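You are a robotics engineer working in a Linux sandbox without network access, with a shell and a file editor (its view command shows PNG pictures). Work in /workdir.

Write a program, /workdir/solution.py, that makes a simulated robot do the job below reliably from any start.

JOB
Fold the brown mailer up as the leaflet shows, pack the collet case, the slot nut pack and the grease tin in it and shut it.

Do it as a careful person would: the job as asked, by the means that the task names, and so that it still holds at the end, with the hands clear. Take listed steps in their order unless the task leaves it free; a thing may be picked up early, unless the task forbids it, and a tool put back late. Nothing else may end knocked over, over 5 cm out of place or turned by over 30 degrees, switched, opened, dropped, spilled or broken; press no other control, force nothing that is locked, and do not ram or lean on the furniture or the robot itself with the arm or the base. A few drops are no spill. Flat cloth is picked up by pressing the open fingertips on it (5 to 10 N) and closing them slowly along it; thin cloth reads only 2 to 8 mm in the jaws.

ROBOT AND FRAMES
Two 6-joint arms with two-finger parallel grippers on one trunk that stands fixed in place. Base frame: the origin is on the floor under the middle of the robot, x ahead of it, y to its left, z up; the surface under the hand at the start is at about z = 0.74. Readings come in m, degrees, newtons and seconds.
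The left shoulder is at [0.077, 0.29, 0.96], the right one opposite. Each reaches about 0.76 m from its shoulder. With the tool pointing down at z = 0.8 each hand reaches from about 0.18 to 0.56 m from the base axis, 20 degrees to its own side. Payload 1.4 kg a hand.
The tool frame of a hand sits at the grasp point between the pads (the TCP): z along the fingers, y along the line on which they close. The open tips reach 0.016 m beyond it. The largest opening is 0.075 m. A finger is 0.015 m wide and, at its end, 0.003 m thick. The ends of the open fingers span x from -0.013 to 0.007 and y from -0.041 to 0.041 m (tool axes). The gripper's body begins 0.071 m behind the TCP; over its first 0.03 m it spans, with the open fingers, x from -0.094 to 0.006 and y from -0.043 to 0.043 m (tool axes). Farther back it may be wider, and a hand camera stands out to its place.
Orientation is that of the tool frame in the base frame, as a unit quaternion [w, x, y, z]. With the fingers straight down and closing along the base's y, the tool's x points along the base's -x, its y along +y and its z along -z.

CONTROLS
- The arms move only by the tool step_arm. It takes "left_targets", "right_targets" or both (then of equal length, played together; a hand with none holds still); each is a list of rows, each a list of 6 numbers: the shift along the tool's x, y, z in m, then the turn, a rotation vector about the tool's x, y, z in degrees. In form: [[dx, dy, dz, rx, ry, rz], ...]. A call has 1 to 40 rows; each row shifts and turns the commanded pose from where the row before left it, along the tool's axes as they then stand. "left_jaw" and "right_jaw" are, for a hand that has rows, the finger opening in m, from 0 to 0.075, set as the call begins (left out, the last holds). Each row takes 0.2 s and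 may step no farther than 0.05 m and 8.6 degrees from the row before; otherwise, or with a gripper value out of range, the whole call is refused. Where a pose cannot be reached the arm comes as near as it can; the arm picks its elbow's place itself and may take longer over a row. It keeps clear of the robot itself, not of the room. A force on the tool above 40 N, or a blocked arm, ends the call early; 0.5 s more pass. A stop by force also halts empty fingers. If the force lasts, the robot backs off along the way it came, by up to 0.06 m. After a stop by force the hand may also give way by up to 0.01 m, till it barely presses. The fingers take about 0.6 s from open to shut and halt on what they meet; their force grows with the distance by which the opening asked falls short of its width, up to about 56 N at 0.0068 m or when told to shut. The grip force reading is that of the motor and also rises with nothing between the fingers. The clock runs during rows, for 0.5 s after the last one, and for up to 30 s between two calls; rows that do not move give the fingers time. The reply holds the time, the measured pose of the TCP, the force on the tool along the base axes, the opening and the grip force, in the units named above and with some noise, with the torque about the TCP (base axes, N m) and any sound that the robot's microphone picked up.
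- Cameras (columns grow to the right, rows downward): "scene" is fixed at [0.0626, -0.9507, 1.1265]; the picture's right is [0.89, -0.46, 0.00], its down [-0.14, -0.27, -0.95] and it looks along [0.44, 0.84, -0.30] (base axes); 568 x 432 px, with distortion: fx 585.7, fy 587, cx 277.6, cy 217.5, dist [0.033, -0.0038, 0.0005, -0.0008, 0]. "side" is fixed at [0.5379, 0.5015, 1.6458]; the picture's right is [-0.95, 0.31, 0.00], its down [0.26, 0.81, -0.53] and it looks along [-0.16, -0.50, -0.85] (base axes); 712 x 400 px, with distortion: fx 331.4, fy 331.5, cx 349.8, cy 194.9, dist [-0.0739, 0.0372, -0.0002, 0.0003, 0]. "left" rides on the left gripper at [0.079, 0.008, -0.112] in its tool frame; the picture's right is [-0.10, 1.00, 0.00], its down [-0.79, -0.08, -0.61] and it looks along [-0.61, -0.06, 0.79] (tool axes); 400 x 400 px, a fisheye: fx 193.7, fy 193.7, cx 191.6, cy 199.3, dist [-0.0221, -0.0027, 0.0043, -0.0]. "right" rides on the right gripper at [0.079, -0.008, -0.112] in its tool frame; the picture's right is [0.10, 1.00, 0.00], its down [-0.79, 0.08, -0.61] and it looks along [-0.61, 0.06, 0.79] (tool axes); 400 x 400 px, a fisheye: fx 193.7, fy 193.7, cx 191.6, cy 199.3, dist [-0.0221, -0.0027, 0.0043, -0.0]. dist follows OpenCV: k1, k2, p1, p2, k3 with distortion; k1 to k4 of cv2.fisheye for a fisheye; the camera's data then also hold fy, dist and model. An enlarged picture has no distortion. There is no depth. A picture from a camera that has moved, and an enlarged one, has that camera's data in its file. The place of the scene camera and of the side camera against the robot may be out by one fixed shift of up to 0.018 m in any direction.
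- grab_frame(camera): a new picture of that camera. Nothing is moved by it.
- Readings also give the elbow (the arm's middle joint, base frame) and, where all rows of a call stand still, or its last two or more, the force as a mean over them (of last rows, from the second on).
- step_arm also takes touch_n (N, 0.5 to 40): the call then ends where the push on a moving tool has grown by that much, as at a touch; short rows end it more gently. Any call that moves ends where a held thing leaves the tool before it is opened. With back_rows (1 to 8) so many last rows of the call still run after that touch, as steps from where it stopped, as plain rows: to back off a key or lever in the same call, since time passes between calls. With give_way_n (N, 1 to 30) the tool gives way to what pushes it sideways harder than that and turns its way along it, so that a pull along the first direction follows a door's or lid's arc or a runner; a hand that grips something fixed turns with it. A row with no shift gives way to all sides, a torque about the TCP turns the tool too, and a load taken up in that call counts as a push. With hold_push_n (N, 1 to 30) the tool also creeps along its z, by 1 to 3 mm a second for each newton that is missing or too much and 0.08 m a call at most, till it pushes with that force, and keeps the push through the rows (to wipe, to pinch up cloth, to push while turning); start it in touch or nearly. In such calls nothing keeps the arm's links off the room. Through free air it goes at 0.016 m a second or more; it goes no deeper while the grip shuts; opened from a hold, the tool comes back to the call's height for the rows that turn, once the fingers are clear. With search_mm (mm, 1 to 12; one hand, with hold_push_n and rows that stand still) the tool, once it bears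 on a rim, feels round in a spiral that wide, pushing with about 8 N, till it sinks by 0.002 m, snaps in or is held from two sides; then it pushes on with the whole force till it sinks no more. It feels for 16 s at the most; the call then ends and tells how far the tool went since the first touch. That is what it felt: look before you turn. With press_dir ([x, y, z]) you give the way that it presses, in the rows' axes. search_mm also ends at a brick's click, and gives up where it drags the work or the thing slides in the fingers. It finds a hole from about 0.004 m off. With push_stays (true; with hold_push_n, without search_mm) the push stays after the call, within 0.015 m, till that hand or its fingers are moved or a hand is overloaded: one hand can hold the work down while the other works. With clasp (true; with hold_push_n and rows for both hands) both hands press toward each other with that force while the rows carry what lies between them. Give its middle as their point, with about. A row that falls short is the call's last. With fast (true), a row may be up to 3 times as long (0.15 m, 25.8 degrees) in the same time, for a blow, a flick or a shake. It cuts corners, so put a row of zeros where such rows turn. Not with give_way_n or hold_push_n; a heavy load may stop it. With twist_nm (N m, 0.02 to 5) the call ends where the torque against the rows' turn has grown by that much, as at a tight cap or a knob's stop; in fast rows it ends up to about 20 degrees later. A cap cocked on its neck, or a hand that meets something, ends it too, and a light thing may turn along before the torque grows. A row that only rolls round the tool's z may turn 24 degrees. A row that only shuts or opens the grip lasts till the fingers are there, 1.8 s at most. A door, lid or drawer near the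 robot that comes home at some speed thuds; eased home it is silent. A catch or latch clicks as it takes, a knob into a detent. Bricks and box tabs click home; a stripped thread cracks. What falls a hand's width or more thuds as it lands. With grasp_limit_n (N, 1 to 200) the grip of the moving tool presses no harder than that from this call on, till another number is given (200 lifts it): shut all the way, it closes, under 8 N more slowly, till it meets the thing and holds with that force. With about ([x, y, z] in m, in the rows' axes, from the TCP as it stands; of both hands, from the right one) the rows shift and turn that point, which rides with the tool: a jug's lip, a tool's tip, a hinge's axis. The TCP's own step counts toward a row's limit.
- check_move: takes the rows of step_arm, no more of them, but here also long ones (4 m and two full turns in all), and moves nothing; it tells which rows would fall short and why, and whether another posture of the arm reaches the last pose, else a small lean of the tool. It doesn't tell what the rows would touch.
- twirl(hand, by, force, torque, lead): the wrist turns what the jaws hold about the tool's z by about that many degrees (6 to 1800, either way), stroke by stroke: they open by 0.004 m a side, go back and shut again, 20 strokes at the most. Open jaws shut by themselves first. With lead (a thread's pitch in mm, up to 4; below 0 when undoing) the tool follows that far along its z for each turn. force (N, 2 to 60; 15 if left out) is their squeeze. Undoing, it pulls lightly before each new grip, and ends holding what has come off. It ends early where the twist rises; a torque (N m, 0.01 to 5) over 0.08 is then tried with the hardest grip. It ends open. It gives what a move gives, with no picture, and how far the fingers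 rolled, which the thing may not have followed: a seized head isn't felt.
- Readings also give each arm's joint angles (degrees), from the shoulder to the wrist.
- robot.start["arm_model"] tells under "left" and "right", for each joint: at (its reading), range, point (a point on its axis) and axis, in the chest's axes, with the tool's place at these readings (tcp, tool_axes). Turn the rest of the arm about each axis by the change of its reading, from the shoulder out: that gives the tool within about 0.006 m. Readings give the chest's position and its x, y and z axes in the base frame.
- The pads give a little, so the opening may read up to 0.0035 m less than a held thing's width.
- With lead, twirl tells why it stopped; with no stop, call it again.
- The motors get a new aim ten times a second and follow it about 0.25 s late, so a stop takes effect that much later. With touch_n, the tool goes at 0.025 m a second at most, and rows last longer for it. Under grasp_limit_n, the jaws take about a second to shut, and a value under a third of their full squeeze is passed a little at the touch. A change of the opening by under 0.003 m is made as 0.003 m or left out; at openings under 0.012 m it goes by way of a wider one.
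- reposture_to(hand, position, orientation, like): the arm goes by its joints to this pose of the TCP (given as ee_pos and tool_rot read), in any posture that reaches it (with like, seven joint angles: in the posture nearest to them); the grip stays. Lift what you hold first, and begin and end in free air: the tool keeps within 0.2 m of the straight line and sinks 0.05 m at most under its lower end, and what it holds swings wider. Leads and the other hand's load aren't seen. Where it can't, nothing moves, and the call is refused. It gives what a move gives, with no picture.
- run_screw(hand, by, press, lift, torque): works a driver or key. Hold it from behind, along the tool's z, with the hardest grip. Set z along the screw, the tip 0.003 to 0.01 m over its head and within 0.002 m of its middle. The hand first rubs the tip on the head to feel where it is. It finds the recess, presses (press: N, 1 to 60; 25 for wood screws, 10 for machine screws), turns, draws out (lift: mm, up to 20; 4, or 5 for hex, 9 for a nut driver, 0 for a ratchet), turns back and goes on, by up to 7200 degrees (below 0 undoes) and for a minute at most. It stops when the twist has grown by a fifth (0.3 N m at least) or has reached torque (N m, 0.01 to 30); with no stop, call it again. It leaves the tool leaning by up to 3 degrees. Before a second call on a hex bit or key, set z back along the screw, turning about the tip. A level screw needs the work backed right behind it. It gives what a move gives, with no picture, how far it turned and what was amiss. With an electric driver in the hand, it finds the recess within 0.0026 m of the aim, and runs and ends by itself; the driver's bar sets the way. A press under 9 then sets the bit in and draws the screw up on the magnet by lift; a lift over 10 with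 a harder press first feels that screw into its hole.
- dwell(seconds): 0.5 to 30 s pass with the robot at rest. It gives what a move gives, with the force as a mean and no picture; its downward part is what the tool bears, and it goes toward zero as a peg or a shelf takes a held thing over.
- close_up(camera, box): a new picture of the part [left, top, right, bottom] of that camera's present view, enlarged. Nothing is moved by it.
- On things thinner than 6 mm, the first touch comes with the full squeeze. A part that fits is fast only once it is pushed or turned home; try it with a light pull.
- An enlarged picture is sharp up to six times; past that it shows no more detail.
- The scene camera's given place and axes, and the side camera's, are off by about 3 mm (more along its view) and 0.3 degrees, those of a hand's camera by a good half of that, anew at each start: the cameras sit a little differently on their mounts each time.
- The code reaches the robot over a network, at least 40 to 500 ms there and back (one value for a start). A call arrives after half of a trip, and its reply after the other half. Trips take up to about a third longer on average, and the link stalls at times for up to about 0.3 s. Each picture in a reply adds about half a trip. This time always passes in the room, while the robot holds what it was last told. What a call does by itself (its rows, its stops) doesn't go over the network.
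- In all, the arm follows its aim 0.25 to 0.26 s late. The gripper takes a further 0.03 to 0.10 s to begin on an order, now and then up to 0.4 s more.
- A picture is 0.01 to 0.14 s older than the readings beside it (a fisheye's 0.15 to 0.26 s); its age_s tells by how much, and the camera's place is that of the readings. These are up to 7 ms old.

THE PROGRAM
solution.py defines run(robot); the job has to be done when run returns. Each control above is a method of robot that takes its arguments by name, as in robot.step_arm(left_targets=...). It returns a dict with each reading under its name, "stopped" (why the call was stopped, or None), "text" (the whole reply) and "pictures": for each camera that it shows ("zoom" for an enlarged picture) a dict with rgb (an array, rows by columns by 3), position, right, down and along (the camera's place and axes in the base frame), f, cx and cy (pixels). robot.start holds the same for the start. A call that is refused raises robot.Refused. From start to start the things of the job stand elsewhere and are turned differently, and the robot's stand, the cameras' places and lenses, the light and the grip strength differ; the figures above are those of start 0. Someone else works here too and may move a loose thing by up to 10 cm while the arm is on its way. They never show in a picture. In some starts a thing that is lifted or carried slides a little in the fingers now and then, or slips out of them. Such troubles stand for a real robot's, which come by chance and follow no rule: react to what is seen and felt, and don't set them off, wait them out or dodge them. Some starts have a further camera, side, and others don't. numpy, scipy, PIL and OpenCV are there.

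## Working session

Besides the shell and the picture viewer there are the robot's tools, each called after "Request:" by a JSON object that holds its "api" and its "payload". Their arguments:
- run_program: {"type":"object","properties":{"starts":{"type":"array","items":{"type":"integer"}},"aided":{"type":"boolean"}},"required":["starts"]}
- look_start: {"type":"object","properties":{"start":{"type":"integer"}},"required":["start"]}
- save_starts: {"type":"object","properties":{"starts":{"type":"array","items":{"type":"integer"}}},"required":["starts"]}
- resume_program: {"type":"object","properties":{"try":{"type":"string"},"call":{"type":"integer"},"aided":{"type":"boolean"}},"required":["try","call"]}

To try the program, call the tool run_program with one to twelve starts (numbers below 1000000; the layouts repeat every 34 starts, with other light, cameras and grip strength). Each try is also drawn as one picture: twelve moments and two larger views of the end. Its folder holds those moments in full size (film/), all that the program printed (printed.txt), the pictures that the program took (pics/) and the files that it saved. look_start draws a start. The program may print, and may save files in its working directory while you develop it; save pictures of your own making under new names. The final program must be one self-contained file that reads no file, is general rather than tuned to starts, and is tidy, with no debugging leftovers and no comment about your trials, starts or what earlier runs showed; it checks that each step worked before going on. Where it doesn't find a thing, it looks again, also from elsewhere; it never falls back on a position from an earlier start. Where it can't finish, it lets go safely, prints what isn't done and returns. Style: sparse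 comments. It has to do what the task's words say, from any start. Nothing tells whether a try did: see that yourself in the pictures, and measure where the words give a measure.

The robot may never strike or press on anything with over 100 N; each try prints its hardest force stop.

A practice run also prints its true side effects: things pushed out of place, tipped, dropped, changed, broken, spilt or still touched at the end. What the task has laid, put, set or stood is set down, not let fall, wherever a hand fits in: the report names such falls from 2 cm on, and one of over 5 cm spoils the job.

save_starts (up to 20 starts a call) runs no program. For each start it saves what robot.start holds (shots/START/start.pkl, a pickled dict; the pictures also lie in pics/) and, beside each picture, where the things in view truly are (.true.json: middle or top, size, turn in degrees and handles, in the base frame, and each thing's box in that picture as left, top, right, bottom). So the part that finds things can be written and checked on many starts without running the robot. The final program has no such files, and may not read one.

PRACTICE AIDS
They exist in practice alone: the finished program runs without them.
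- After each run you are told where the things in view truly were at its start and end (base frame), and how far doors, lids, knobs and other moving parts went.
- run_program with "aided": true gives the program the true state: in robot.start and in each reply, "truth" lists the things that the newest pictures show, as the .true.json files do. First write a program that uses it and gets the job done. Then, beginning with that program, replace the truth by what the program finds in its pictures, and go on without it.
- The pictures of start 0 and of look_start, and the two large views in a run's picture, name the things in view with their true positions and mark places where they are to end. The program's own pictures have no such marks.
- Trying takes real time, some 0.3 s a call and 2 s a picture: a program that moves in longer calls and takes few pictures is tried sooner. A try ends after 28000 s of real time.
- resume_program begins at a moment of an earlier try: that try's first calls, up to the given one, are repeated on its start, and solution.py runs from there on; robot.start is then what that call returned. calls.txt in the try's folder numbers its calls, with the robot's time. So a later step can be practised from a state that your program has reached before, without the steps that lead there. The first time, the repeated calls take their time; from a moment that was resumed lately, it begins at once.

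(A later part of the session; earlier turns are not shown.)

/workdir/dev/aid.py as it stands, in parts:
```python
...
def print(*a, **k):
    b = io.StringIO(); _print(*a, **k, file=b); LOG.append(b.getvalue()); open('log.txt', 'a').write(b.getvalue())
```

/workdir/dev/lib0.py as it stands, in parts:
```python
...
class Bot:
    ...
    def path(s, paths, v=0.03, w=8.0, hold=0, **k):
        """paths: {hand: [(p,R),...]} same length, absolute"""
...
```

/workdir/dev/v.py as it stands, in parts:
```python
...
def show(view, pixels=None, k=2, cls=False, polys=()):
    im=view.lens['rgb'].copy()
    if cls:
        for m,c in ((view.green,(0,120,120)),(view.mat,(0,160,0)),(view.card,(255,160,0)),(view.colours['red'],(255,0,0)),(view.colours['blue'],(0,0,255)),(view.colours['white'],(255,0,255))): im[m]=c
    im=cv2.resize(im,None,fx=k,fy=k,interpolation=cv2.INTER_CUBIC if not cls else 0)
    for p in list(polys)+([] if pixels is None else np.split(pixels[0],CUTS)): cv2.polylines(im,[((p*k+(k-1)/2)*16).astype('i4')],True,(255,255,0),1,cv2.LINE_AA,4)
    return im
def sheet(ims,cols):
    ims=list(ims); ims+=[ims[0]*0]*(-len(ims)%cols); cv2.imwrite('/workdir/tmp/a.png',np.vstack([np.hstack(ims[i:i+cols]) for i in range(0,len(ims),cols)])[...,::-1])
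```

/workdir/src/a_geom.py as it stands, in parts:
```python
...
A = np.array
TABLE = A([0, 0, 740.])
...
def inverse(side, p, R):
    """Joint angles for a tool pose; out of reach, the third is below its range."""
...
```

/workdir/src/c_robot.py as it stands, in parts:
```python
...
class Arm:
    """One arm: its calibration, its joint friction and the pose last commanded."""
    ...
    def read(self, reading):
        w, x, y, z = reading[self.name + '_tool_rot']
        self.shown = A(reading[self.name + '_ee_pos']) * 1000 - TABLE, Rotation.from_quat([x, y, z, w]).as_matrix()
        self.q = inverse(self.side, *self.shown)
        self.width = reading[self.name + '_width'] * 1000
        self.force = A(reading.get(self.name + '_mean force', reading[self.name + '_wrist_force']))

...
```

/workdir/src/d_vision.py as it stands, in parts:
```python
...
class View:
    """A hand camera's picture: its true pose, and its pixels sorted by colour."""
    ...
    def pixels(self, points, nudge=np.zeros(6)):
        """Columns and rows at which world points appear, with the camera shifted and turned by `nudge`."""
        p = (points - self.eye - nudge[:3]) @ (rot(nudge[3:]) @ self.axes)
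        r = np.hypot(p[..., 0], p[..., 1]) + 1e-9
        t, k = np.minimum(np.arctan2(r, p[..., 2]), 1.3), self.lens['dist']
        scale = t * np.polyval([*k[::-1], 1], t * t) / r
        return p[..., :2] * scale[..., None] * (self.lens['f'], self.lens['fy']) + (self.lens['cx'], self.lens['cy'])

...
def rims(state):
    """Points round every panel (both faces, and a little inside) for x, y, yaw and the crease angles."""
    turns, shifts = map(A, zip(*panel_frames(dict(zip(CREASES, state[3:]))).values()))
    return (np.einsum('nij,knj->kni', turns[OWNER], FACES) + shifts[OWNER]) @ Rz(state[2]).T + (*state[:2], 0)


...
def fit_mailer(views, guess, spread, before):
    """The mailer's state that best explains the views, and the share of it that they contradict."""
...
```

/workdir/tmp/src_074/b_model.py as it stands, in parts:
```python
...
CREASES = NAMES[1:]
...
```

```bash
cd /workdir && cat src/h_pack.py src/i_close.py; cat dev/p.sh dev/ed.py dev/v.py; ls runs | tail -20; nproc
```

```text
# ---------------------------------------------------------------- packing
class Packer(Folder):
    def over_berth(self, thing, height, u=None, back=0, push=0):
        R = self.axes @ Ry(thing.tilt) @ askew(180, 0, -90, DIP)
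        place = self.centre + self.axes @ (thing.berth[0] if u is None else u, thing.berth[1] - back, height)
        return Pose(place, R, self.grasp(thing, place, 0, DIP).at, -push * UP)

    def stow(self, thing):
        """Fetch a thing and set it down in its berth."""
        held = self.pick_up(thing, (DIP,), self.arms, 45)
        if not held:
            return self.park(thing, self.work_area, self.work_area)
        rig, arm, floor = self.rig, held[0], 3 + thing.size[1] / 2 * abs(sin(thing.tilt))
        try:
            self.travel({arm: self.over_berth(thing, 50, -190 * arm.side, 12)})
            self.carry(arm, thing, self.over_berth(thing, 78, -160 * arm.side, 12), self.over_berth(thing, 76, back=12),
                       self.over_berth(thing, 62, back=3), self.over_berth(thing, 40), speed=70)
        except Trouble as trouble:
            print(f'carrying the {thing.name}: {trouble}')
            self.rig.grip(arm, 75)
            self.shift(arm, UP * 30)
            return self.find(thing, arm)
        with suppress(Trouble):
            rig.settle(arm)
            rig.move(arm, self.over_berth(thing, floor + 10), speed=50, rest=0)
            rig.move(arm, self.over_berth(thing, floor), self.over_berth(thing, floor, push=3), speed=25)
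        tell(self, 'down', arm, self.over_berth(thing, 0).at * [1, arm.side, 1]); print(where(self))
        rig.move(arm, self.over_berth(thing, floor), jaw=thing.size[1] + 6, rest=3)
        rig.move(arm, self.over_berth(thing, 40), self.over_berth(thing, 70, back=8), speed=60, rest=0)
        rig.move(arm, self.over_berth(thing, 90, -190 * arm.side, 20))
        thing.place = None

    def pack(self):
        for thing in self.things:
            self.attempt(f'packing the {thing.name}', lambda: self.stow(thing), None, lambda: thing.place is None, 5)
            print(where(self))


# ---------------------------------------------------------------- shutting
class Closer(Packer):
    def both(self, pose, *stages, **options):
        return self.rig.lines({arm: [pose(arm, *stage) for stage in stages] for arm in self.rig.arms}, **options)

    def on_lid(self, arm, lid, push=0., gap=0, draw=0., along=50, u=30):
        """Fingertips on the outside of the lid."""
        return self.on_panel(arm, 'lid', {'back': 90, 'lid': lid}, (u, 107 + along, -4 - gap), lean(165, 42, 175), CORNER, A([0, draw, push]), True)

    def on_flap(self, lid, tuck, push=0., gap=0, draw=0.):
        """The left fingertips on the outside of the tuck flap, as square to it as the wrist allows."""
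        R = Rx(np.clip(lid + tuck - 90, -22, 42)) @ lean(180, np.interp(tuck, (0, 50), (36, 24)), 180)
        return self.on_panel(self.left, 'tuck', {'back': 90, 'lid': lid, 'tuck': tuck}, (-35, 246, -2.5 - gap + .5 * push), R, CORNER, A([0, draw, push]), True)

    def shim(self, arm, out=0, height=0, push=0):
        """Shut fingers laid across the top of a side wall, under the wing."""
        return self.at(arm, (-85 - out, -40, 59.5 + height), aim(Rz(15) @ Ry(22) @ ALONG, A([0, -1, 0])), TIP - UP * 9, -push * UP)

    def tuck_wings(self):
        """Each hand pinches a wing, turns it in and tips the lid, which comes to rest on the right fingers."""
        rig, (L, R), back, start = self.rig, self.rig.arms, self.angles['back'], self.angles.get('lid', 0)

        def pose(arm, lid, wing, draw=0, out=0, aside=0, skew=54):
            way = A([cos(skew), -sin(skew), 0])
            pose = self.on_panel(arm, 'wingL', {'back': back, 'lid': lid, 'wingL': wing}, (-108, 180, -aside) - unit((1, -1, 0)) * out, aim(way, A([0, -1, 0])))
            pose.push += self.axes @ Rx(lid) @ A([0, -.9, -.6]) * draw
            return pose

        def let_go(arm):
            rig.move(arm, pose(arm, 40, 87), jaw=18, rest=3)
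            rig.move(arm, pose(arm, 39, 87, 0, 30, 0, 58), pose(arm, 25, 80, 0, 45, 50, 62), speed=60)

        self.travel({arm: pose(arm, start, 0, 0, 60) for arm in rig.arms}, {arm: 36 for arm in rig.arms})
        self.both(pose, (start, 0), speed=60)
        for arm in rig.arms:
            rig.settle(arm)
        self.both(pose, (start, 0), jaws={arm: 0 for arm in rig.arms}, rest=4)
        tell(self, 'pinched', L); tell(self, 'pinched', R)
        self.both(pose, (start, 30), (3, 60), (6, 91, .6), speed=60)
        tell(self, 'over', L)
        self.both(pose, (14, 91, 1), (41, 91, 1), speed=40)
        tell(self, 'tipped', L)
        rig.wait(4)
        rig.lines({R: [pose(R, 41, 90, 2)], L: [pose(L, 40, 88)]}, speed=40)
        let_go(L)
        rig.swing({L: self.at(L, (-150, -10, 190), lean(172, 40, 180), CORNER)}, {L: 0})
        rig.move(L, self.on_flap(38, 0, 0, 22), self.on_flap(38, 0), speed=60, rest=0)
        rig.lines({R: [pose(R, 41, 88)], L: [self.on_flap(41, 2, 1.8)]}, speed=25)
        let_go(R)
        tell(self, 'off', L, CORNER)
        rig.swing({R: self.shim(R, 70, 40)}, {R: 0})
        rig.move(R, self.shim(R, 30, 4), speed=60)
        rig.settle(R)
        rig.move(R, self.shim(R, 0, 3), self.shim(R), self.shim(R, 0, 0, 6), speed=30)
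        tell(self, 'shim', R, TIP - UP * 9)

    def tuck_flap(self):
        """Bend the flap against the shim, then hold it bent while the other hand presses the lid down."""
        rig, (L, R) = self.rig, self.rig.arms

        def through(*steps):
            for step in steps:
                rig.move(L, self.on_flap(*step), speed=35)
                tell(self, f'{step} {np.round((self.on_flap(*step).place - self.centre) @ self.axes)}', L, CORNER)

        through((51, 2, 3), (51, 12, 6.2, 0, .8), (51, 25, 6.5, 0, .8), (51, 40, 6.5, 0, .5), (51, 70, 6.2), (51, 82, 5.7, 0, .6))
        rig.move(R, self.shim(R), self.shim(R, 5, 3), self.shim(R, 50, 10), speed=40)
        tell(self, 'unshim', L, CORNER)
        rig.swing({R: self.at(R, (-150, 40, 125), lean(165, 42, 175), CORNER)})
        rig.move(R, self.on_lid(R, 50, 0, 20), self.on_lid(R, 50), speed=60)
        for lid, tuck, press in ((52, 86, 3), (53, 100, 5), (55, 111, 6), (62, 111, 6.5), (68, 108, 6.5), (72, 105, 6.5)):
            rig.lines({L: [self.on_flap(lid, tuck, 5.5)], R: [self.on_lid(R, lid, press, 0, 1)]}, speed=30)
            tell(self, f'{lid} {tuck}', L, CORNER)
        rig.move(L, self.on_flap(72, 103), self.on_flap(66, 100, 0, 25), self.on_flap(60, 90, 0, 60), speed=40)
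        tell(self, 'off', R, CORNER)
        for step in ((80, 8), (90, 12), (90, 20)):
            rig.move(R, self.on_lid(R, *step), speed=30)
            tell(self, f'{step}', R, CORNER)
        rig.wait(8)
        rig.move(R, self.on_lid(R, 90), self.on_lid(R, 90, 0, 50), speed=30)
        tell(self, 'off')

    def shut(self):
        self.tuck_wings()
        self.tuck_flap()
        self.inspect({'lid': (90, 8), 'tuck': (90, 20), 'wingL': (90, 0), 'wingR': (90, 0)})
#!/bin/bash
# p.sh RUN_GLOB [from] [to]
cd /workdir; for d in runs/$1*; do echo "## $d"; sed -n "${2:-1},${3:-400}p" $d/log.txt | cut -c1-${W:-150}; done
def sub(p,*pairs):
    p='/workdir/src/'+p if '/' not in p else p; s=open(p).read()
    for a,b in pairs:
        assert a in s,(p,a); s=s.replace(a,b)
    open(p,'w').write(s)
def cut(p,a,b,new):
    p='/workdir/src/'+p if '/' not in p else p; s=open(p).read(); i=s.index(a); j=s.index(b,i) if b else len(s); open(p,'w').write(s[:i]+new+s[j:])
import sys, glob, pickle, time, json; sys.path.insert(0,'/workdir/dev')
for _f in sorted(glob.glob('/workdir/src/*.py')): exec(compile(open(_f).read(),_f,'exec'))
from cam import truth, start
np.set_printoptions(precision=1, suppress=True, linewidth=200)
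def show(view, pixels=None, k=2, cls=False, polys=()):
    im=view.lens['rgb'].copy()
    if cls:
        for m,c in ((view.green,(0,120,120)),(view.mat,(0,160,0)),(view.card,(255,160,0)),(view.colours['red'],(255,0,0)),(view.colours['blue'],(0,0,255)),(view.colours['white'],(255,0,255))): im[m]=c
    im=cv2.resize(im,None,fx=k,fy=k,interpolation=cv2.INTER_CUBIC if not cls else 0)
    for p in list(polys)+([] if pixels is None else np.split(pixels[0],CUTS)): cv2.polylines(im,[((p*k+(k-1)/2)*16).astype('i4')],True,(255,255,0),1,cv2.LINE_AA,4)
    return im
def sheet(ims,cols):
    ims=list(ims); ims+=[ims[0]*0]*(-len(ims)%cols); cv2.imwrite('/workdir/tmp/a.png',np.vstack([np.hstack(ims[i:i+cols]) for i in range(0,len(ims),cols)])[...,::-1])
066_start9
067_start9
068_start9
069_start9
070_start9
071_start9
072_start0
072_start8
073_start9
074_start1
074_start23
074_start8
075_start23
075_start34
075_start35
075_start39
075_start45
075_start49
075_start54
075_start8
2
```

```bash
cd /workdir && ls runs/075_start35 runs/075_start35/pics | head -120; tail -30 runs/075_start34/log.txt | cut -c1-220; cat runs/075_start35/pics/$(ls runs/075_start35/pics | grep json | tail -1) | head -50
```

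```text
runs/075_start35:
calls.txt
film
film.png
log.txt
pics
printed.txt
solution.py
state_a.pkl
state_b.pkl
state_e.pkl
state_f.pkl
state_p.pkl
state_s.pkl
state_w.pkl

runs/075_start35/pics:
000_left.json
000_left.png
000_right.json
000_right.png
000_scene.json
000_scene.png
000_side.json
000_side.png
004_left.json
004_left.png
006_left.json
006_left.png
009_left.json
009_left.png
011_left.json
011_left.png
014_left.json
014_left.png
016_left.json
016_left.png
019_left.json
019_left.png
021_left.json
021_left.png
024_left.json
024_left.png
028_right.json
028_right.png
030_right.json
030_right.png
033_right.json
033_right.png
035_right.json
035_right.png
038_right.json
038_right.png
040_right.json
040_right.png
043_right.json
043_right.png
046_right.json
046_right.png
058_left.json
058_left.png
059_right.json
059_right.png
094_left.json
094_left.png
095_right.json
095_right.png
105_left.json
105_left.png
107_right.json
107_right.png
143_left.json
143_left.png
144_right.json
144_right.png
153_left.json
153_left.png
154_right.json
154_right.png
176_left.json
176_left.png
177_right.json
177_right.png
197_left.json
197_left.png
198_right.json
198_right.png
205_left.json
205_left.png
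206_right.json
206_right.png
258_left.json
258_left.png
259_right.json
259_right.png
306_left.json
306_left.png
307_right.json
307_right.png
309_left.json
309_left.png
310_right.json
310_right.png
326_left.json
326_left.png
327_right.json
327_right.png
331_right.json
331_right.png
344_right.json
344_right.png
346_left.json
346_left.png
347_right.json
347_right.png
350_right.json
350_right.png
369_left.json
369_left.png
370_right.json
[238] shut at [-89   0  19] F [-1  0  1] w8.9 | 375,47 y-86.5 t0 topR=76 innerR=105
  [240] text: heard: click, click
[240] slid 2.5 at [-93 -10   3] F [  0   2 -13] w9.7 | 372,43 y-86.5 t0 front=88 topR=81 innerR=99
[243] out | 372,43 y-85.7 t0 
[248] seen [377.9  28.3 -88.8] err [  5.9 -14.7  -2.6] 
[254] wall held at [-90   1  10] F [ -1  -1 -10] w8.9 | 373,42 y-86.3 t0 
prise touch [-12.7  -1.5   0.8]
prise edge [4.8 1.  1.3]
[259] prised 50 r52/54 at [-184    1   40] F [ 6  0 -3] w52.4 | 373,40 y-86.7 t0 topL=24 innerL=22
[260] let go | 373,40 y-86.7 t0 topL=7 innerL=6
[264] under at [-191   -1    3] F [1 0 0] w32.1 | 373,40 y-86.7 t0 
[265] scooped | 373,40 y-86.6 t0 outerL=17
[272] (90, 38, 17, 12, 38, 44, 3, 28, 0) at [-58  -2  80] F [ 1  1 -3] w44.0 | 374,40 y-86.6 t0 feL=90 beL=90 outerL=90 topL=41 innerL=21
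[276] (90, 88, 58, 0, 36, 44, 3, 42, 1) at [-62   0  20] F [-1  2 -3] w44.0 | 374,40 y-86.6 t0 outerL=89 topL=98 innerL=52
[277] near at [-76   4  18] F [ 0  0 -2] w34.0 | 374,40 y-86.6 t0 innerL=51
[278] shut at [-87   3  19] F [-2 -1  3] w8.4 | 374,40 y-86.6 t0 outerL=90 topL=70 innerL=111
[280] slid 52.6 at [-88   3  20] F [  0   4 -22] w8.4 | 374,40 y-86.6 t0 topL=72 innerL=108
[286] press (60, 0) at [-91   3  60] F [ 1  1 -4] w0.0 | 374,40 y-86.6 t0 topL=79 innerL=100
  [287] text: heard: click, click
[287] press (58, 5) at [-91   3  59] F [  1   3 -11] w0.0 | 374,40 y-86.6 t0 
[290] out | 374,40 y-86.6 t0 
[297] seen [379.2  26.2 -89.5] err [  5.2 -13.8  -2.8] 
[314] seen [392.3  35.  -90.1] err [  6.3 -14.   -2.8] 
== saved w at call 314 t=779
[317] collet [ 335.5 -410.5] err [-24.5 -14.5] -3
[320] collet [ 334.5 -410.5] err [-12.5 -13.5] -2
[334] down at [-51  -5   2] F [ 0  0 -5] w41.6 | 386,49 y-86.9 t0 front=89 innerL=98
{'coll': ([48, -3, 16], 10), 'slot': ([343, -63, 11], 0), 'grea': ([-289, 211, 9], 0)}
FAILED Trouble('the mailer does not look as it should') [('pack', 1588), ('attempt', 900), ('g', 1766), ('inspect', 866)]
[343]  | 386,49 y-87.2 t0 topL=81
{"position": [0.327, -0.2471, 1.0243], "right": [-0.2079, 0.8663, 0.4543], "down": [0.6796, -0.2061, 0.7041], "along": [0.7036, 0.4551, -0.5458], "f": 193.7, "cx": 191.6, "cy": 199.3, "fy": 193.7, "dist": [-0.0221, -0.0027, 0.0043, -0.0], "model": "fisheye", "age_s": 0.206}
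```

```bash
cd /workdir && tail -12 runs/075_start35/calls.txt | cut -c1-250; ls runs/075_start34/pics | tail -12; ls runs/075_start34; cat dev/cam.py | head -40
```

```text
411 961.2 s step_arm
412 962.7 s step_arm
413 964.1 s step_arm
414 965.7 s step_arm
415 974.6 s dwell
416 978.3 s step_arm
417 984.3 s step_arm
418 984.7 s grab_frame
419 985.2 s grab_frame
420 988.0 s step_arm
421 988.4 s grab_frame
422 988.9 s grab_frame
364_right.json
364_right.png
367_right.json
367_right.png
387_left.json
387_left.png
388_right.json
388_right.png
390_left.json
390_left.png
391_right.json
391_right.png
calls.txt
film
film.png
log.txt
pics
printed.txt
solution.py
state_a.pkl
state_b.pkl
state_e.pkl
state_f.pkl
state_s.pkl
state_w.pkl
import numpy as np, cv2, json, pickle, glob
def project(c, P):
    d = np.asarray(P) - c['position']; x, y, z = d @ c['right'], d @ c['down'], d @ c['along']
    k = c.get('dist')
    if c.get('model') == 'fisheye':
        r = np.hypot(x, y) + 1e-12; t = np.arctan2(r, z); t2 = t * t
        s = t * (1 + t2 * (k[0] + t2 * (k[1] + t2 * (k[2] + t2 * k[3])))) / r; x, y = x * s, y * s; ok = t < 1.15
    else:
        ok = z > .01; z = np.maximum(z, .01); x, y = x / z, y / z; r2 = x * x + y * y; ok &= r2 < 2.5
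        if k is not None:
            s = 1 + r2 * (k[0] + r2 * (k[1] + r2 * k[4]))
            x, y = x * s + 2 * k[2] * x * y + k[3] * (r2 + 2 * x * x), y * s + k[2] * (r2 + 2 * y * y) + 2 * k[3] * x * y
    u, v = x * c['f'] + c['cx'], y * c.get('fy', c['f']) + c['cy']; H, W = c['rgb'].shape[:2]
    return u, v, ok & (u >= 0) & (v >= 0) & (u <= W - 1) & (v <= H - 1)
def truth(s):
    th = {}
    for f in glob.glob(f'/workdir/shots/{s}/pics/*.true.json'):
        for t in json.load(open(f))['things']: th[t['name']] = t
    return th
def start(s): return pickle.load(open(f'/workdir/shots/{s}/start.pkl', 'rb'))
```

```bash
cd /workdir && cat > dev/v2.py <<'EOF'
exec(open('/workdir/dev/v.py').read())
import os
def load(run, tag, *nums):
    d = pickle.load(open(f'/workdir/runs/{run}/state_{tag}.pkl', 'rb')); views = []
    for n in nums:
        f = glob.glob(f'/workdir/runs/{run}/pics/{n:03d}_*.json')[0]; c = json.load(open(f)); c['rgb'] = cv2.imread(f[:-4] + 'png')[..., ::-1].copy()
        arm = Arm.__new__(Arm); arm.__dict__.update(d['arms'][0 if 'left' in os.path.basename(f) else 1])
        R = np.c_[c['right'], c['down'], c['along']] @ arm.mount[1].T; p = A(c['position']) * 1000 - TABLE - R @ arm.mount[0]
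        arm.q = inverse(arm.side, p, R); arm.way = np.zeros(6); views.append(View(arm, c))
    return d, views
def last(run, k=4):
    return sorted({int(os.path.basename(f)[:3]) for f in glob.glob(f'/workdir/runs/{run}/pics/*.json')})[-k:]
EOF
cat > tmp/e1.py <<'EOF'
exec(open('/workdir/dev/v2.py').read())
ims=[]
for run,tag,ch in (('075_start34','w',{}),('075_start35','p',{'lid':90,'tuck':90,'wingL':90,'wingR':90})):
    d,views=load(run,tag,*last(run)[:2]); st=d['rest']['state'].copy()
    for k,v in ch.items(): st[3+CREASES.index(k)]=v
    spread=np.r_[8,8,4,np.full(len(CREASES),2.)]
    s,w=fit_mailer(views,st,spread,st); print(run,w,s)
    for v in views:
        ims+= [show(v,v.pixels(rims(s))), show(v,v.pixels(rims(s)),cls=True)]
ims=[im[100:700,100:700] for im in ims]
sheet([cv2.resize(i,(450,450)) for i in ims],4)
EOF
python3 tmp/e1.py
```

```text
075_start34 0.03896870694745129 [392.7  33.4 -90.   88.9  87.4   3.9   1.2  89.6  89.6   6.8  89.2  79.4  99.5  89.5  89.4   1.8  87.4  81.   99.1]
075_start35 0.03716608594657375 [400.4  34.2 -90.1  89.6  91.   83.9  86.5  89.5  89.3  89.9  89.5  78.9  99.7  89.6  88.3  89.9  91.   79.1  99.7]
```

View /workdir/tmp/a.png

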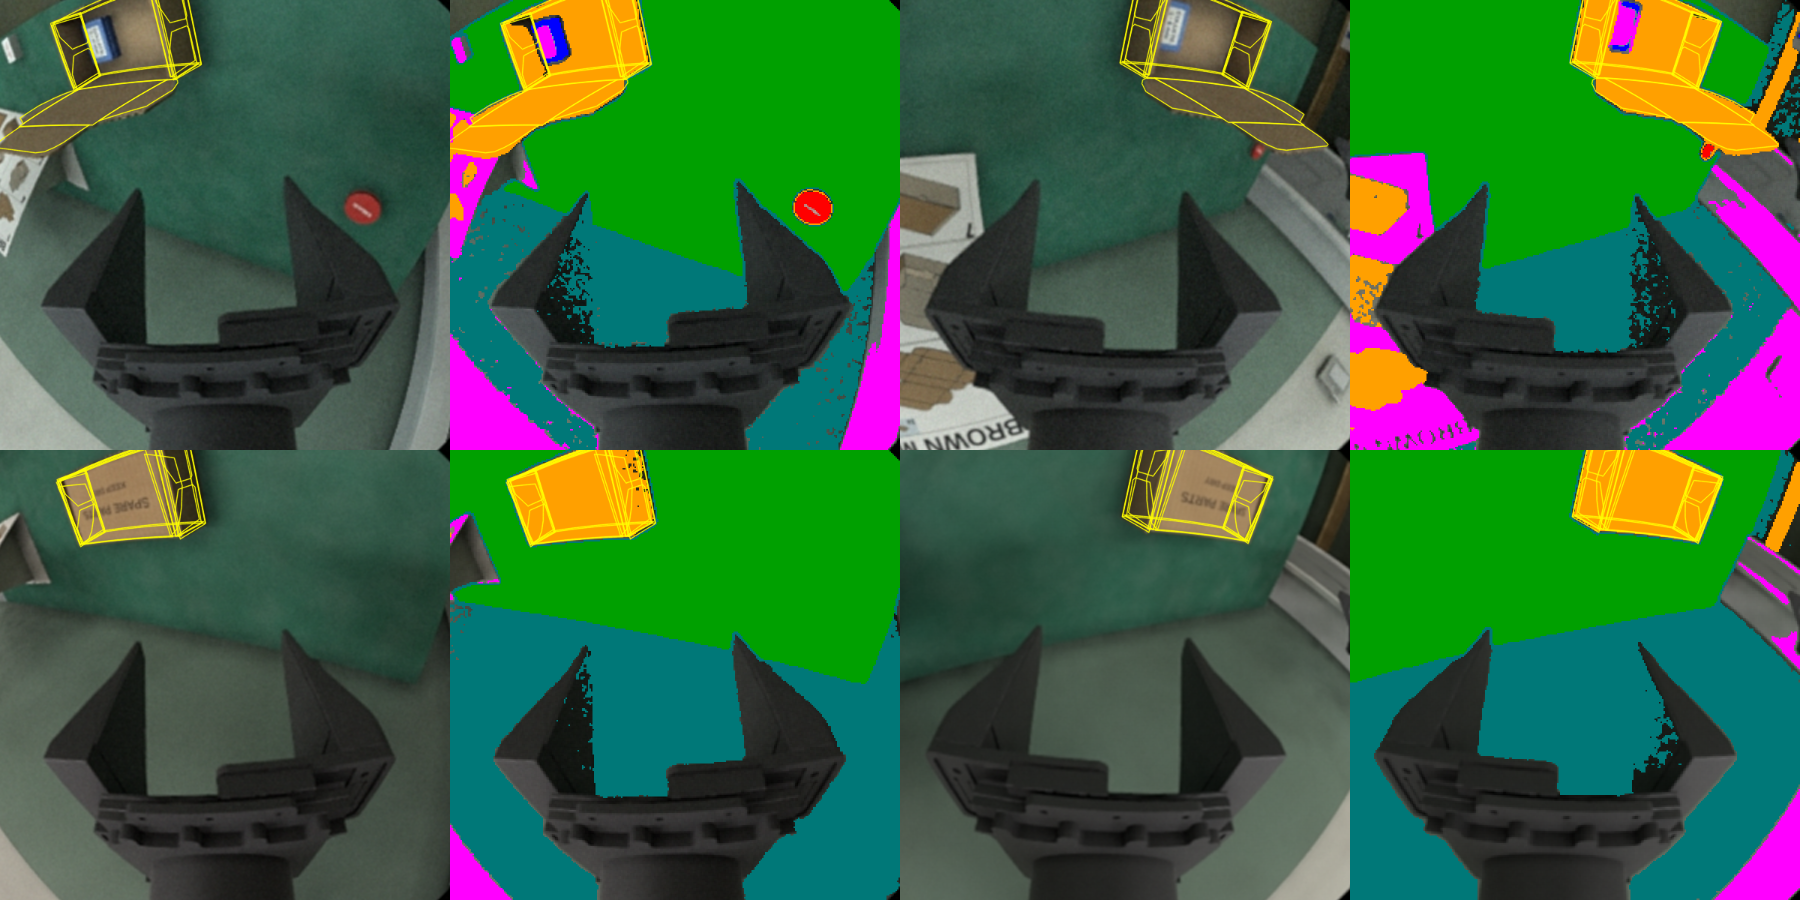

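```bash
cd /workdir && for s in 39 49; do echo "## $s"; awk '/== saved e/{f=1} f' runs/075_start$s/log.txt | grep -v '^prise\|^drag' | cut -c1-170 | head -48; done
```

```text
## 39
== saved e at call 187 t=450
[193] drag [[-204, 0], [204, 0]] (3, 3) [379.4  22.3 -86.5] -> [372.   30.5 -90. ] | 376,28 y-91.0 t0 back=74
[196] seen [372.5  31.1 -90.5] err [-3.5  3.1  0.5] 
[200] hold -24 3 11 at [-25  -1  -1] F [  0   1 -11] w0.0 | 376,28 y-90.7 t0 wingL=2
[205] prised 61 r49/54 at [-173   -5   43] F [ 3  0 -1] w52.2 | 376,28 y-91.1 t0 lid=-0 outerR=7 topR=37 innerR=17
[206] let go | 376,28 y-91.1 t0 outerR=0 topR=14 innerR=4
[212] under at [-188   -3    4] F [ 0  0 -1] w32.0 | 376,28 y-91.0 t0 
[213] scooped | 376,28 y-91.0 t0 outerR=17
[220] (90, 38, 17, 12, 38, 44, 3, 28, 0) at [-59  -4  83] F [ 1  0 -1] w43.8 | 376,28 y-91.0 t0 front=82 feR=90 beR=94 outerR=90 topR=41 innerR=17
[223] hooked at [-98  19 116] F [ 1 -1  0] w75.0 | 376,28 y-91.2 t0 back=89 lid=1 wingL=5 beR=90
[227] (90, 88, 58, 0, 36, 44, 3, 42, 1) at [-51  -3  53] F [  1  14 -25] w43.8 | 376,28 y-91.2 t0 front=83 topR=78 innerR=19
rolling a side wall in: the right hand is not where it was sent
[237] seen [371.2  33.4 -91.2] err [-3.8  2.4  0.5] beL=80/83 topR=47/-0 innerR=7/58
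[242] hold -24 3 11 at [-25   0   0] F [  1   0 -11] w0.0 | 375,31 y-91.7 t0 back=80 wingL=4 feR=85 beR=83 outerR=52
[248] (90, 38, 17, 12, 38, 44, 3, 28, 0) at [-51  -4  69] F [ 1  5 -9] w43.4 | 375,31 y-91.8 t0 feR=88 beR=87 outerR=82 topR=82 innerR=9
[251] hooked at [-99  17 114] F [ 2 -1  0] w75.0 | 375,31 y-91.7 t0 back=89 wingL=6 beR=89 outerR=80 topR=88
[255] (90, 88, 58, 0, 36, 44, 3, 42, 1) at [-48  -4  54] F [  1  15 -27] w43.5 | 375,31 y-91.5 t0 innerR=12
rolling a side wall in: the right hand is not where it was sent
[265] seen [370.8  35.8 -92.1] err [-3.2  1.8  0.6] beL=80/84 topR=54/6 innerR=8/61
[270] hold -24 3 11 at [-26  -2   0] F [  1   0 -13] w0.0 | 374,34 y-92.7 t0 back=79 wingL=3 feR=85 beR=83 outerR=52
[276] (90, 38, 17, 12, 38, 44, 3, 28, 0) at [-48  -4  70] F [ -2   3 -10] w43.5 | 374,33 y-92.8 t0 feR=88 beR=87 outerR=82 topR=82 innerR=10
[279] hooked at [-100   18  113] F [ 1 -1  0] w74.4 | 374,33 y-92.5 t0 back=88 lid=3 wingL=7 outerR=80 topR=88
[283] (90, 88, 58, 0, 36, 44, 3, 42, 1) at [-46  -5  55] F [  0  15 -27] w43.7 | 375,33 y-92.9 t0 innerR=12
rolling a side wall in: the right hand is not where it was sent
[294] seen [370.9  36.4 -91.9] err [-4.1  3.4  0.6] beL=80/84 topR=54/3 innerR=7/62
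[299] hold -24 3 11 at [-26   0  -1] F [  1   1 -12] w0.0 | 375,33 y-92.4 t0 back=80 lid=1 wingL=4 feR=85 beR=83 outerR=52
[305] (90, 38, 17, 12, 38, 44, 3, 28, 0) at [-47  -4  70] F [-1  4 -9] w43.4 | 375,33 y-92.5 t0 feR=88 beR=88 outerR=84 topR=84
[308] hooked at [-99  18 113] F [ 1 -2  1] w74.7 | 375,33 y-92.4 t0 back=88 lid=3 wingL=7 outerR=81 topR=88
rolling a side wall in: the right hand is not where it was sent
[321] seen [366.8  41.1 -95.5] err [-3.2  3.1  0.5] beL=80/84 topL=0/-3 topR=54/2 innerR=8/65
FAILED Trouble('rolling a side wall in failed') [('fold_sides', 1548), ('attempt', 902)]
[321]  | 370,38 y-96.0 t0 back=79 lid=1 wingL=4 beR=83 outerR=52 topR=54 innerR=8
## 49
== saved e at call 171 t=459
[176] hold -24 3 11 at [-23   0   0] F [  1   0 -11] w0.0 | 396,32 y-86.4 t0 
[181] prised 48 r51/54 at [-184   -2   38] F [4 0 0] w52.5 | 396,32 y-86.4 t0 topR=28 innerR=15
[182] let go | 396,32 y-86.4 t0 topR=10 innerR=2
[187] under at [-193   -1    2] F [0 0 0] w32.1 | 396,32 y-86.4 t0 
[188] scooped | 396,32 y-86.4 t0 outerR=19
[195] (90, 38, 17, 12, 38, 44, 3, 28, 0) at [-69  -4  77] F [ 1  2 -2] w43.8 | 396,32 y-86.3 t0 front=82 feR=93 beR=92 outerR=91 topR=40 innerR=13
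[198] hooked at [-96  19 114] F [ 1 -2  0] w75.0 | 396,33 y-86.1 t0 back=87 wingL=8 feR=90 beR=90 topR=41 innerR=12
[202] (90, 88, 58, 0, 36, 44, 3, 42, 1) at [-64  -5  20] F [ 0  2 -2] w43.8 | 396,33 y-86.3 t0 front=84 topR=88 innerR=61
[203] near at [-82   1  18] F [ 1  1 -1] w34.2 | 396,29 y-83.9 t0 wingL=6 topR=89 innerR=59
[204] shut at [-86   2  20] F [-1  0  0] w8.7 | 397,38 y-84.5 t0 lid=2 wingL=8 topR=70 innerR=110
[206] slid 5.0 at [-93 -13   2] F [  0   1 -11] w9.3 | 394,30 y-84.5 t0 wingL=5 topR=72 innerR=108
[212] press (60, 0) at [-95   5  61] F [ 0  0 -1] w0.0 | 394,29 y-84.5 t0 outerR=90 innerR=106
[213] press (58, 5) at [-95   2  56] F [ 0  0 -6] w0.0 | 394,29 y-84.4 t0 topR=78 innerR=102
[214] press (58, 12) at [-95  -1  54] F [ -1  -2 -10] w0.0 | 394,29 y-84.4 t0 topR=80 innerR=99
  [215] text: heard: click, click
[215] press (57, 20) at [-96  -4  50] F [  0   0 -20] w0.0 | 394,29 y-84.5 t1 front=88
[217] out | 394,29 y-84.5 t0 
[222] seen [385.   21.7 -86.2] err [-9.  -7.3 -1.8] beL=81/77
[228] wall held at [-88   2  13] F [ -1   0 -12] w8.7 | 394,32 y-84.5 t0 
[233] prised 54 r53/54 at [-182   -3   43] F [ 5  0 -4] w52.2 | 394,32 y-84.8 t0 topL=22 innerL=32
[234] let go | 394,32 y-84.5 t0 topL=6 innerL=11
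[239] under at [-189   -2    3] F [1 0 1] w31.8 | 394,32 y-84.8 t0 
[240] scooped | 394,32 y-84.7 t0 outerL=17 topL=7
[247] (90, 38, 17, 12, 38, 44, 3, 28, 0) at [-58  -5  83] F [ 0  0 -4] w43.8 | 394,32 y-84.8 t0 feL=90 beL=90 outerL=90 topL=29 innerL=33
[251] (90, 88, 58, 0, 36, 44, 3, 42, 1) at [-51  15  54] F [  0  10 -24] w44.1 | 394,32 y-84.8 t0 topL=67 innerL=30
rolling a side wall in: the left hand is not where it was sent
  [256] text: right hand short: row 9 (row 9: the arm would meet the other arm; short by 0.008 m and 0.0 degrees)
[262] seen [384.5  24.9 -86.6] err [-10.5  -7.1  -1.8] beL=85/77 topL=39/2 innerL=17/53
[268] wall held at [-89   1  11] F [ 0 -1 -8] w8.7 | 395,33 y-85.1 t0 lid=1 innerL=17 innerR=100
[274] (90, 38, 17, 12, 38, 44, 3, 28, 0) at [-71  -6  58] F [ 2  2 -6] w44.1 | 395,33 y-84.8 t0 feL=85 beL=85 outerL=49 topL=95 innerL=21
[278] (90, 88, 58, 0, 36, 44, 3, 42, 1) at [-91  -5  16] F [ 4  0 -2] w44.4 | 395,33 y-84.9 t0 feL=81 beL=82 outerL=2 topL=104 innerL=23
rolling a side wall in: the left hand is not where it was sent
[289] seen [385.4  25.4 -86.8] err [-9.6 -7.6 -1.9] beL=82/78 topL=62/41 innerL=17/41
[295] wall held at [-87   2  13] F [ -1  -1 -11] w8.7 | 395,37 y-85.5 t0 back=88
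[300] prised 61 r42/54 at [-170   -1   37] F [ 4 -1  3] w51.6 | 395,37 y-85.4 t2 feL=86 beL=87 outerL=62 topL=62 innerL=17
[301] let go | 395,37 y-85.3 t0 outerL=26
[304] under at [-189   -3    4] F [ 1 -1  0] w32.1 | 395,37 y-85.3 t0 beL=82
[305] scooped | 395,37 y-85.3 t0 
[312] (90, 38, 17, 12, 38, 44, 3, 28, 0) at [-66 -12  73] F [ 1  0 -1] w44.1 | 395,37 y-85.3 t0 
[316] (90, 88, 58, 0, 36, 44, 3, 42, 1) at [-76 -13  12] F [ 1  0 -1] w44.1 | 395,37 y-85.4 t0 outerL=19 topL=59
[317] near at [-84  -1  14] F [ 1  1 -1] w33.9 | 395,37 y-85.4 t0 
[318] shut at [-91   0  17] F [-1 -1  3] w2.7 | 394,35 y-85.3 t1 feL=90
[320] slid 4.0 at [-92  -4   7] F [-1 -2 -7] w3.0 | 394,35 y-85.0 t0 front=92 beL=79
[325] press (60, 0) at [-85   3  61] F [ 0  0 -1] w0.0 | 394,35 y-85.0 t0 feL=85 beL=77 outerL=15
[326] press (58, 5) at [-96 -10  44] F [ 0 -1 -1] w0.0 | 394,35 y-85.0 t0 
[327] press (58, 12) at [-96 -11  43] F [ 0 -2 -6] w0.0 | 394,35 y-85.0 t0 feL=84
[328] press (57, 20) at [-136  -70    3] F [1 0 0] w0.0 | 394,35 y-85.0 t0 
```

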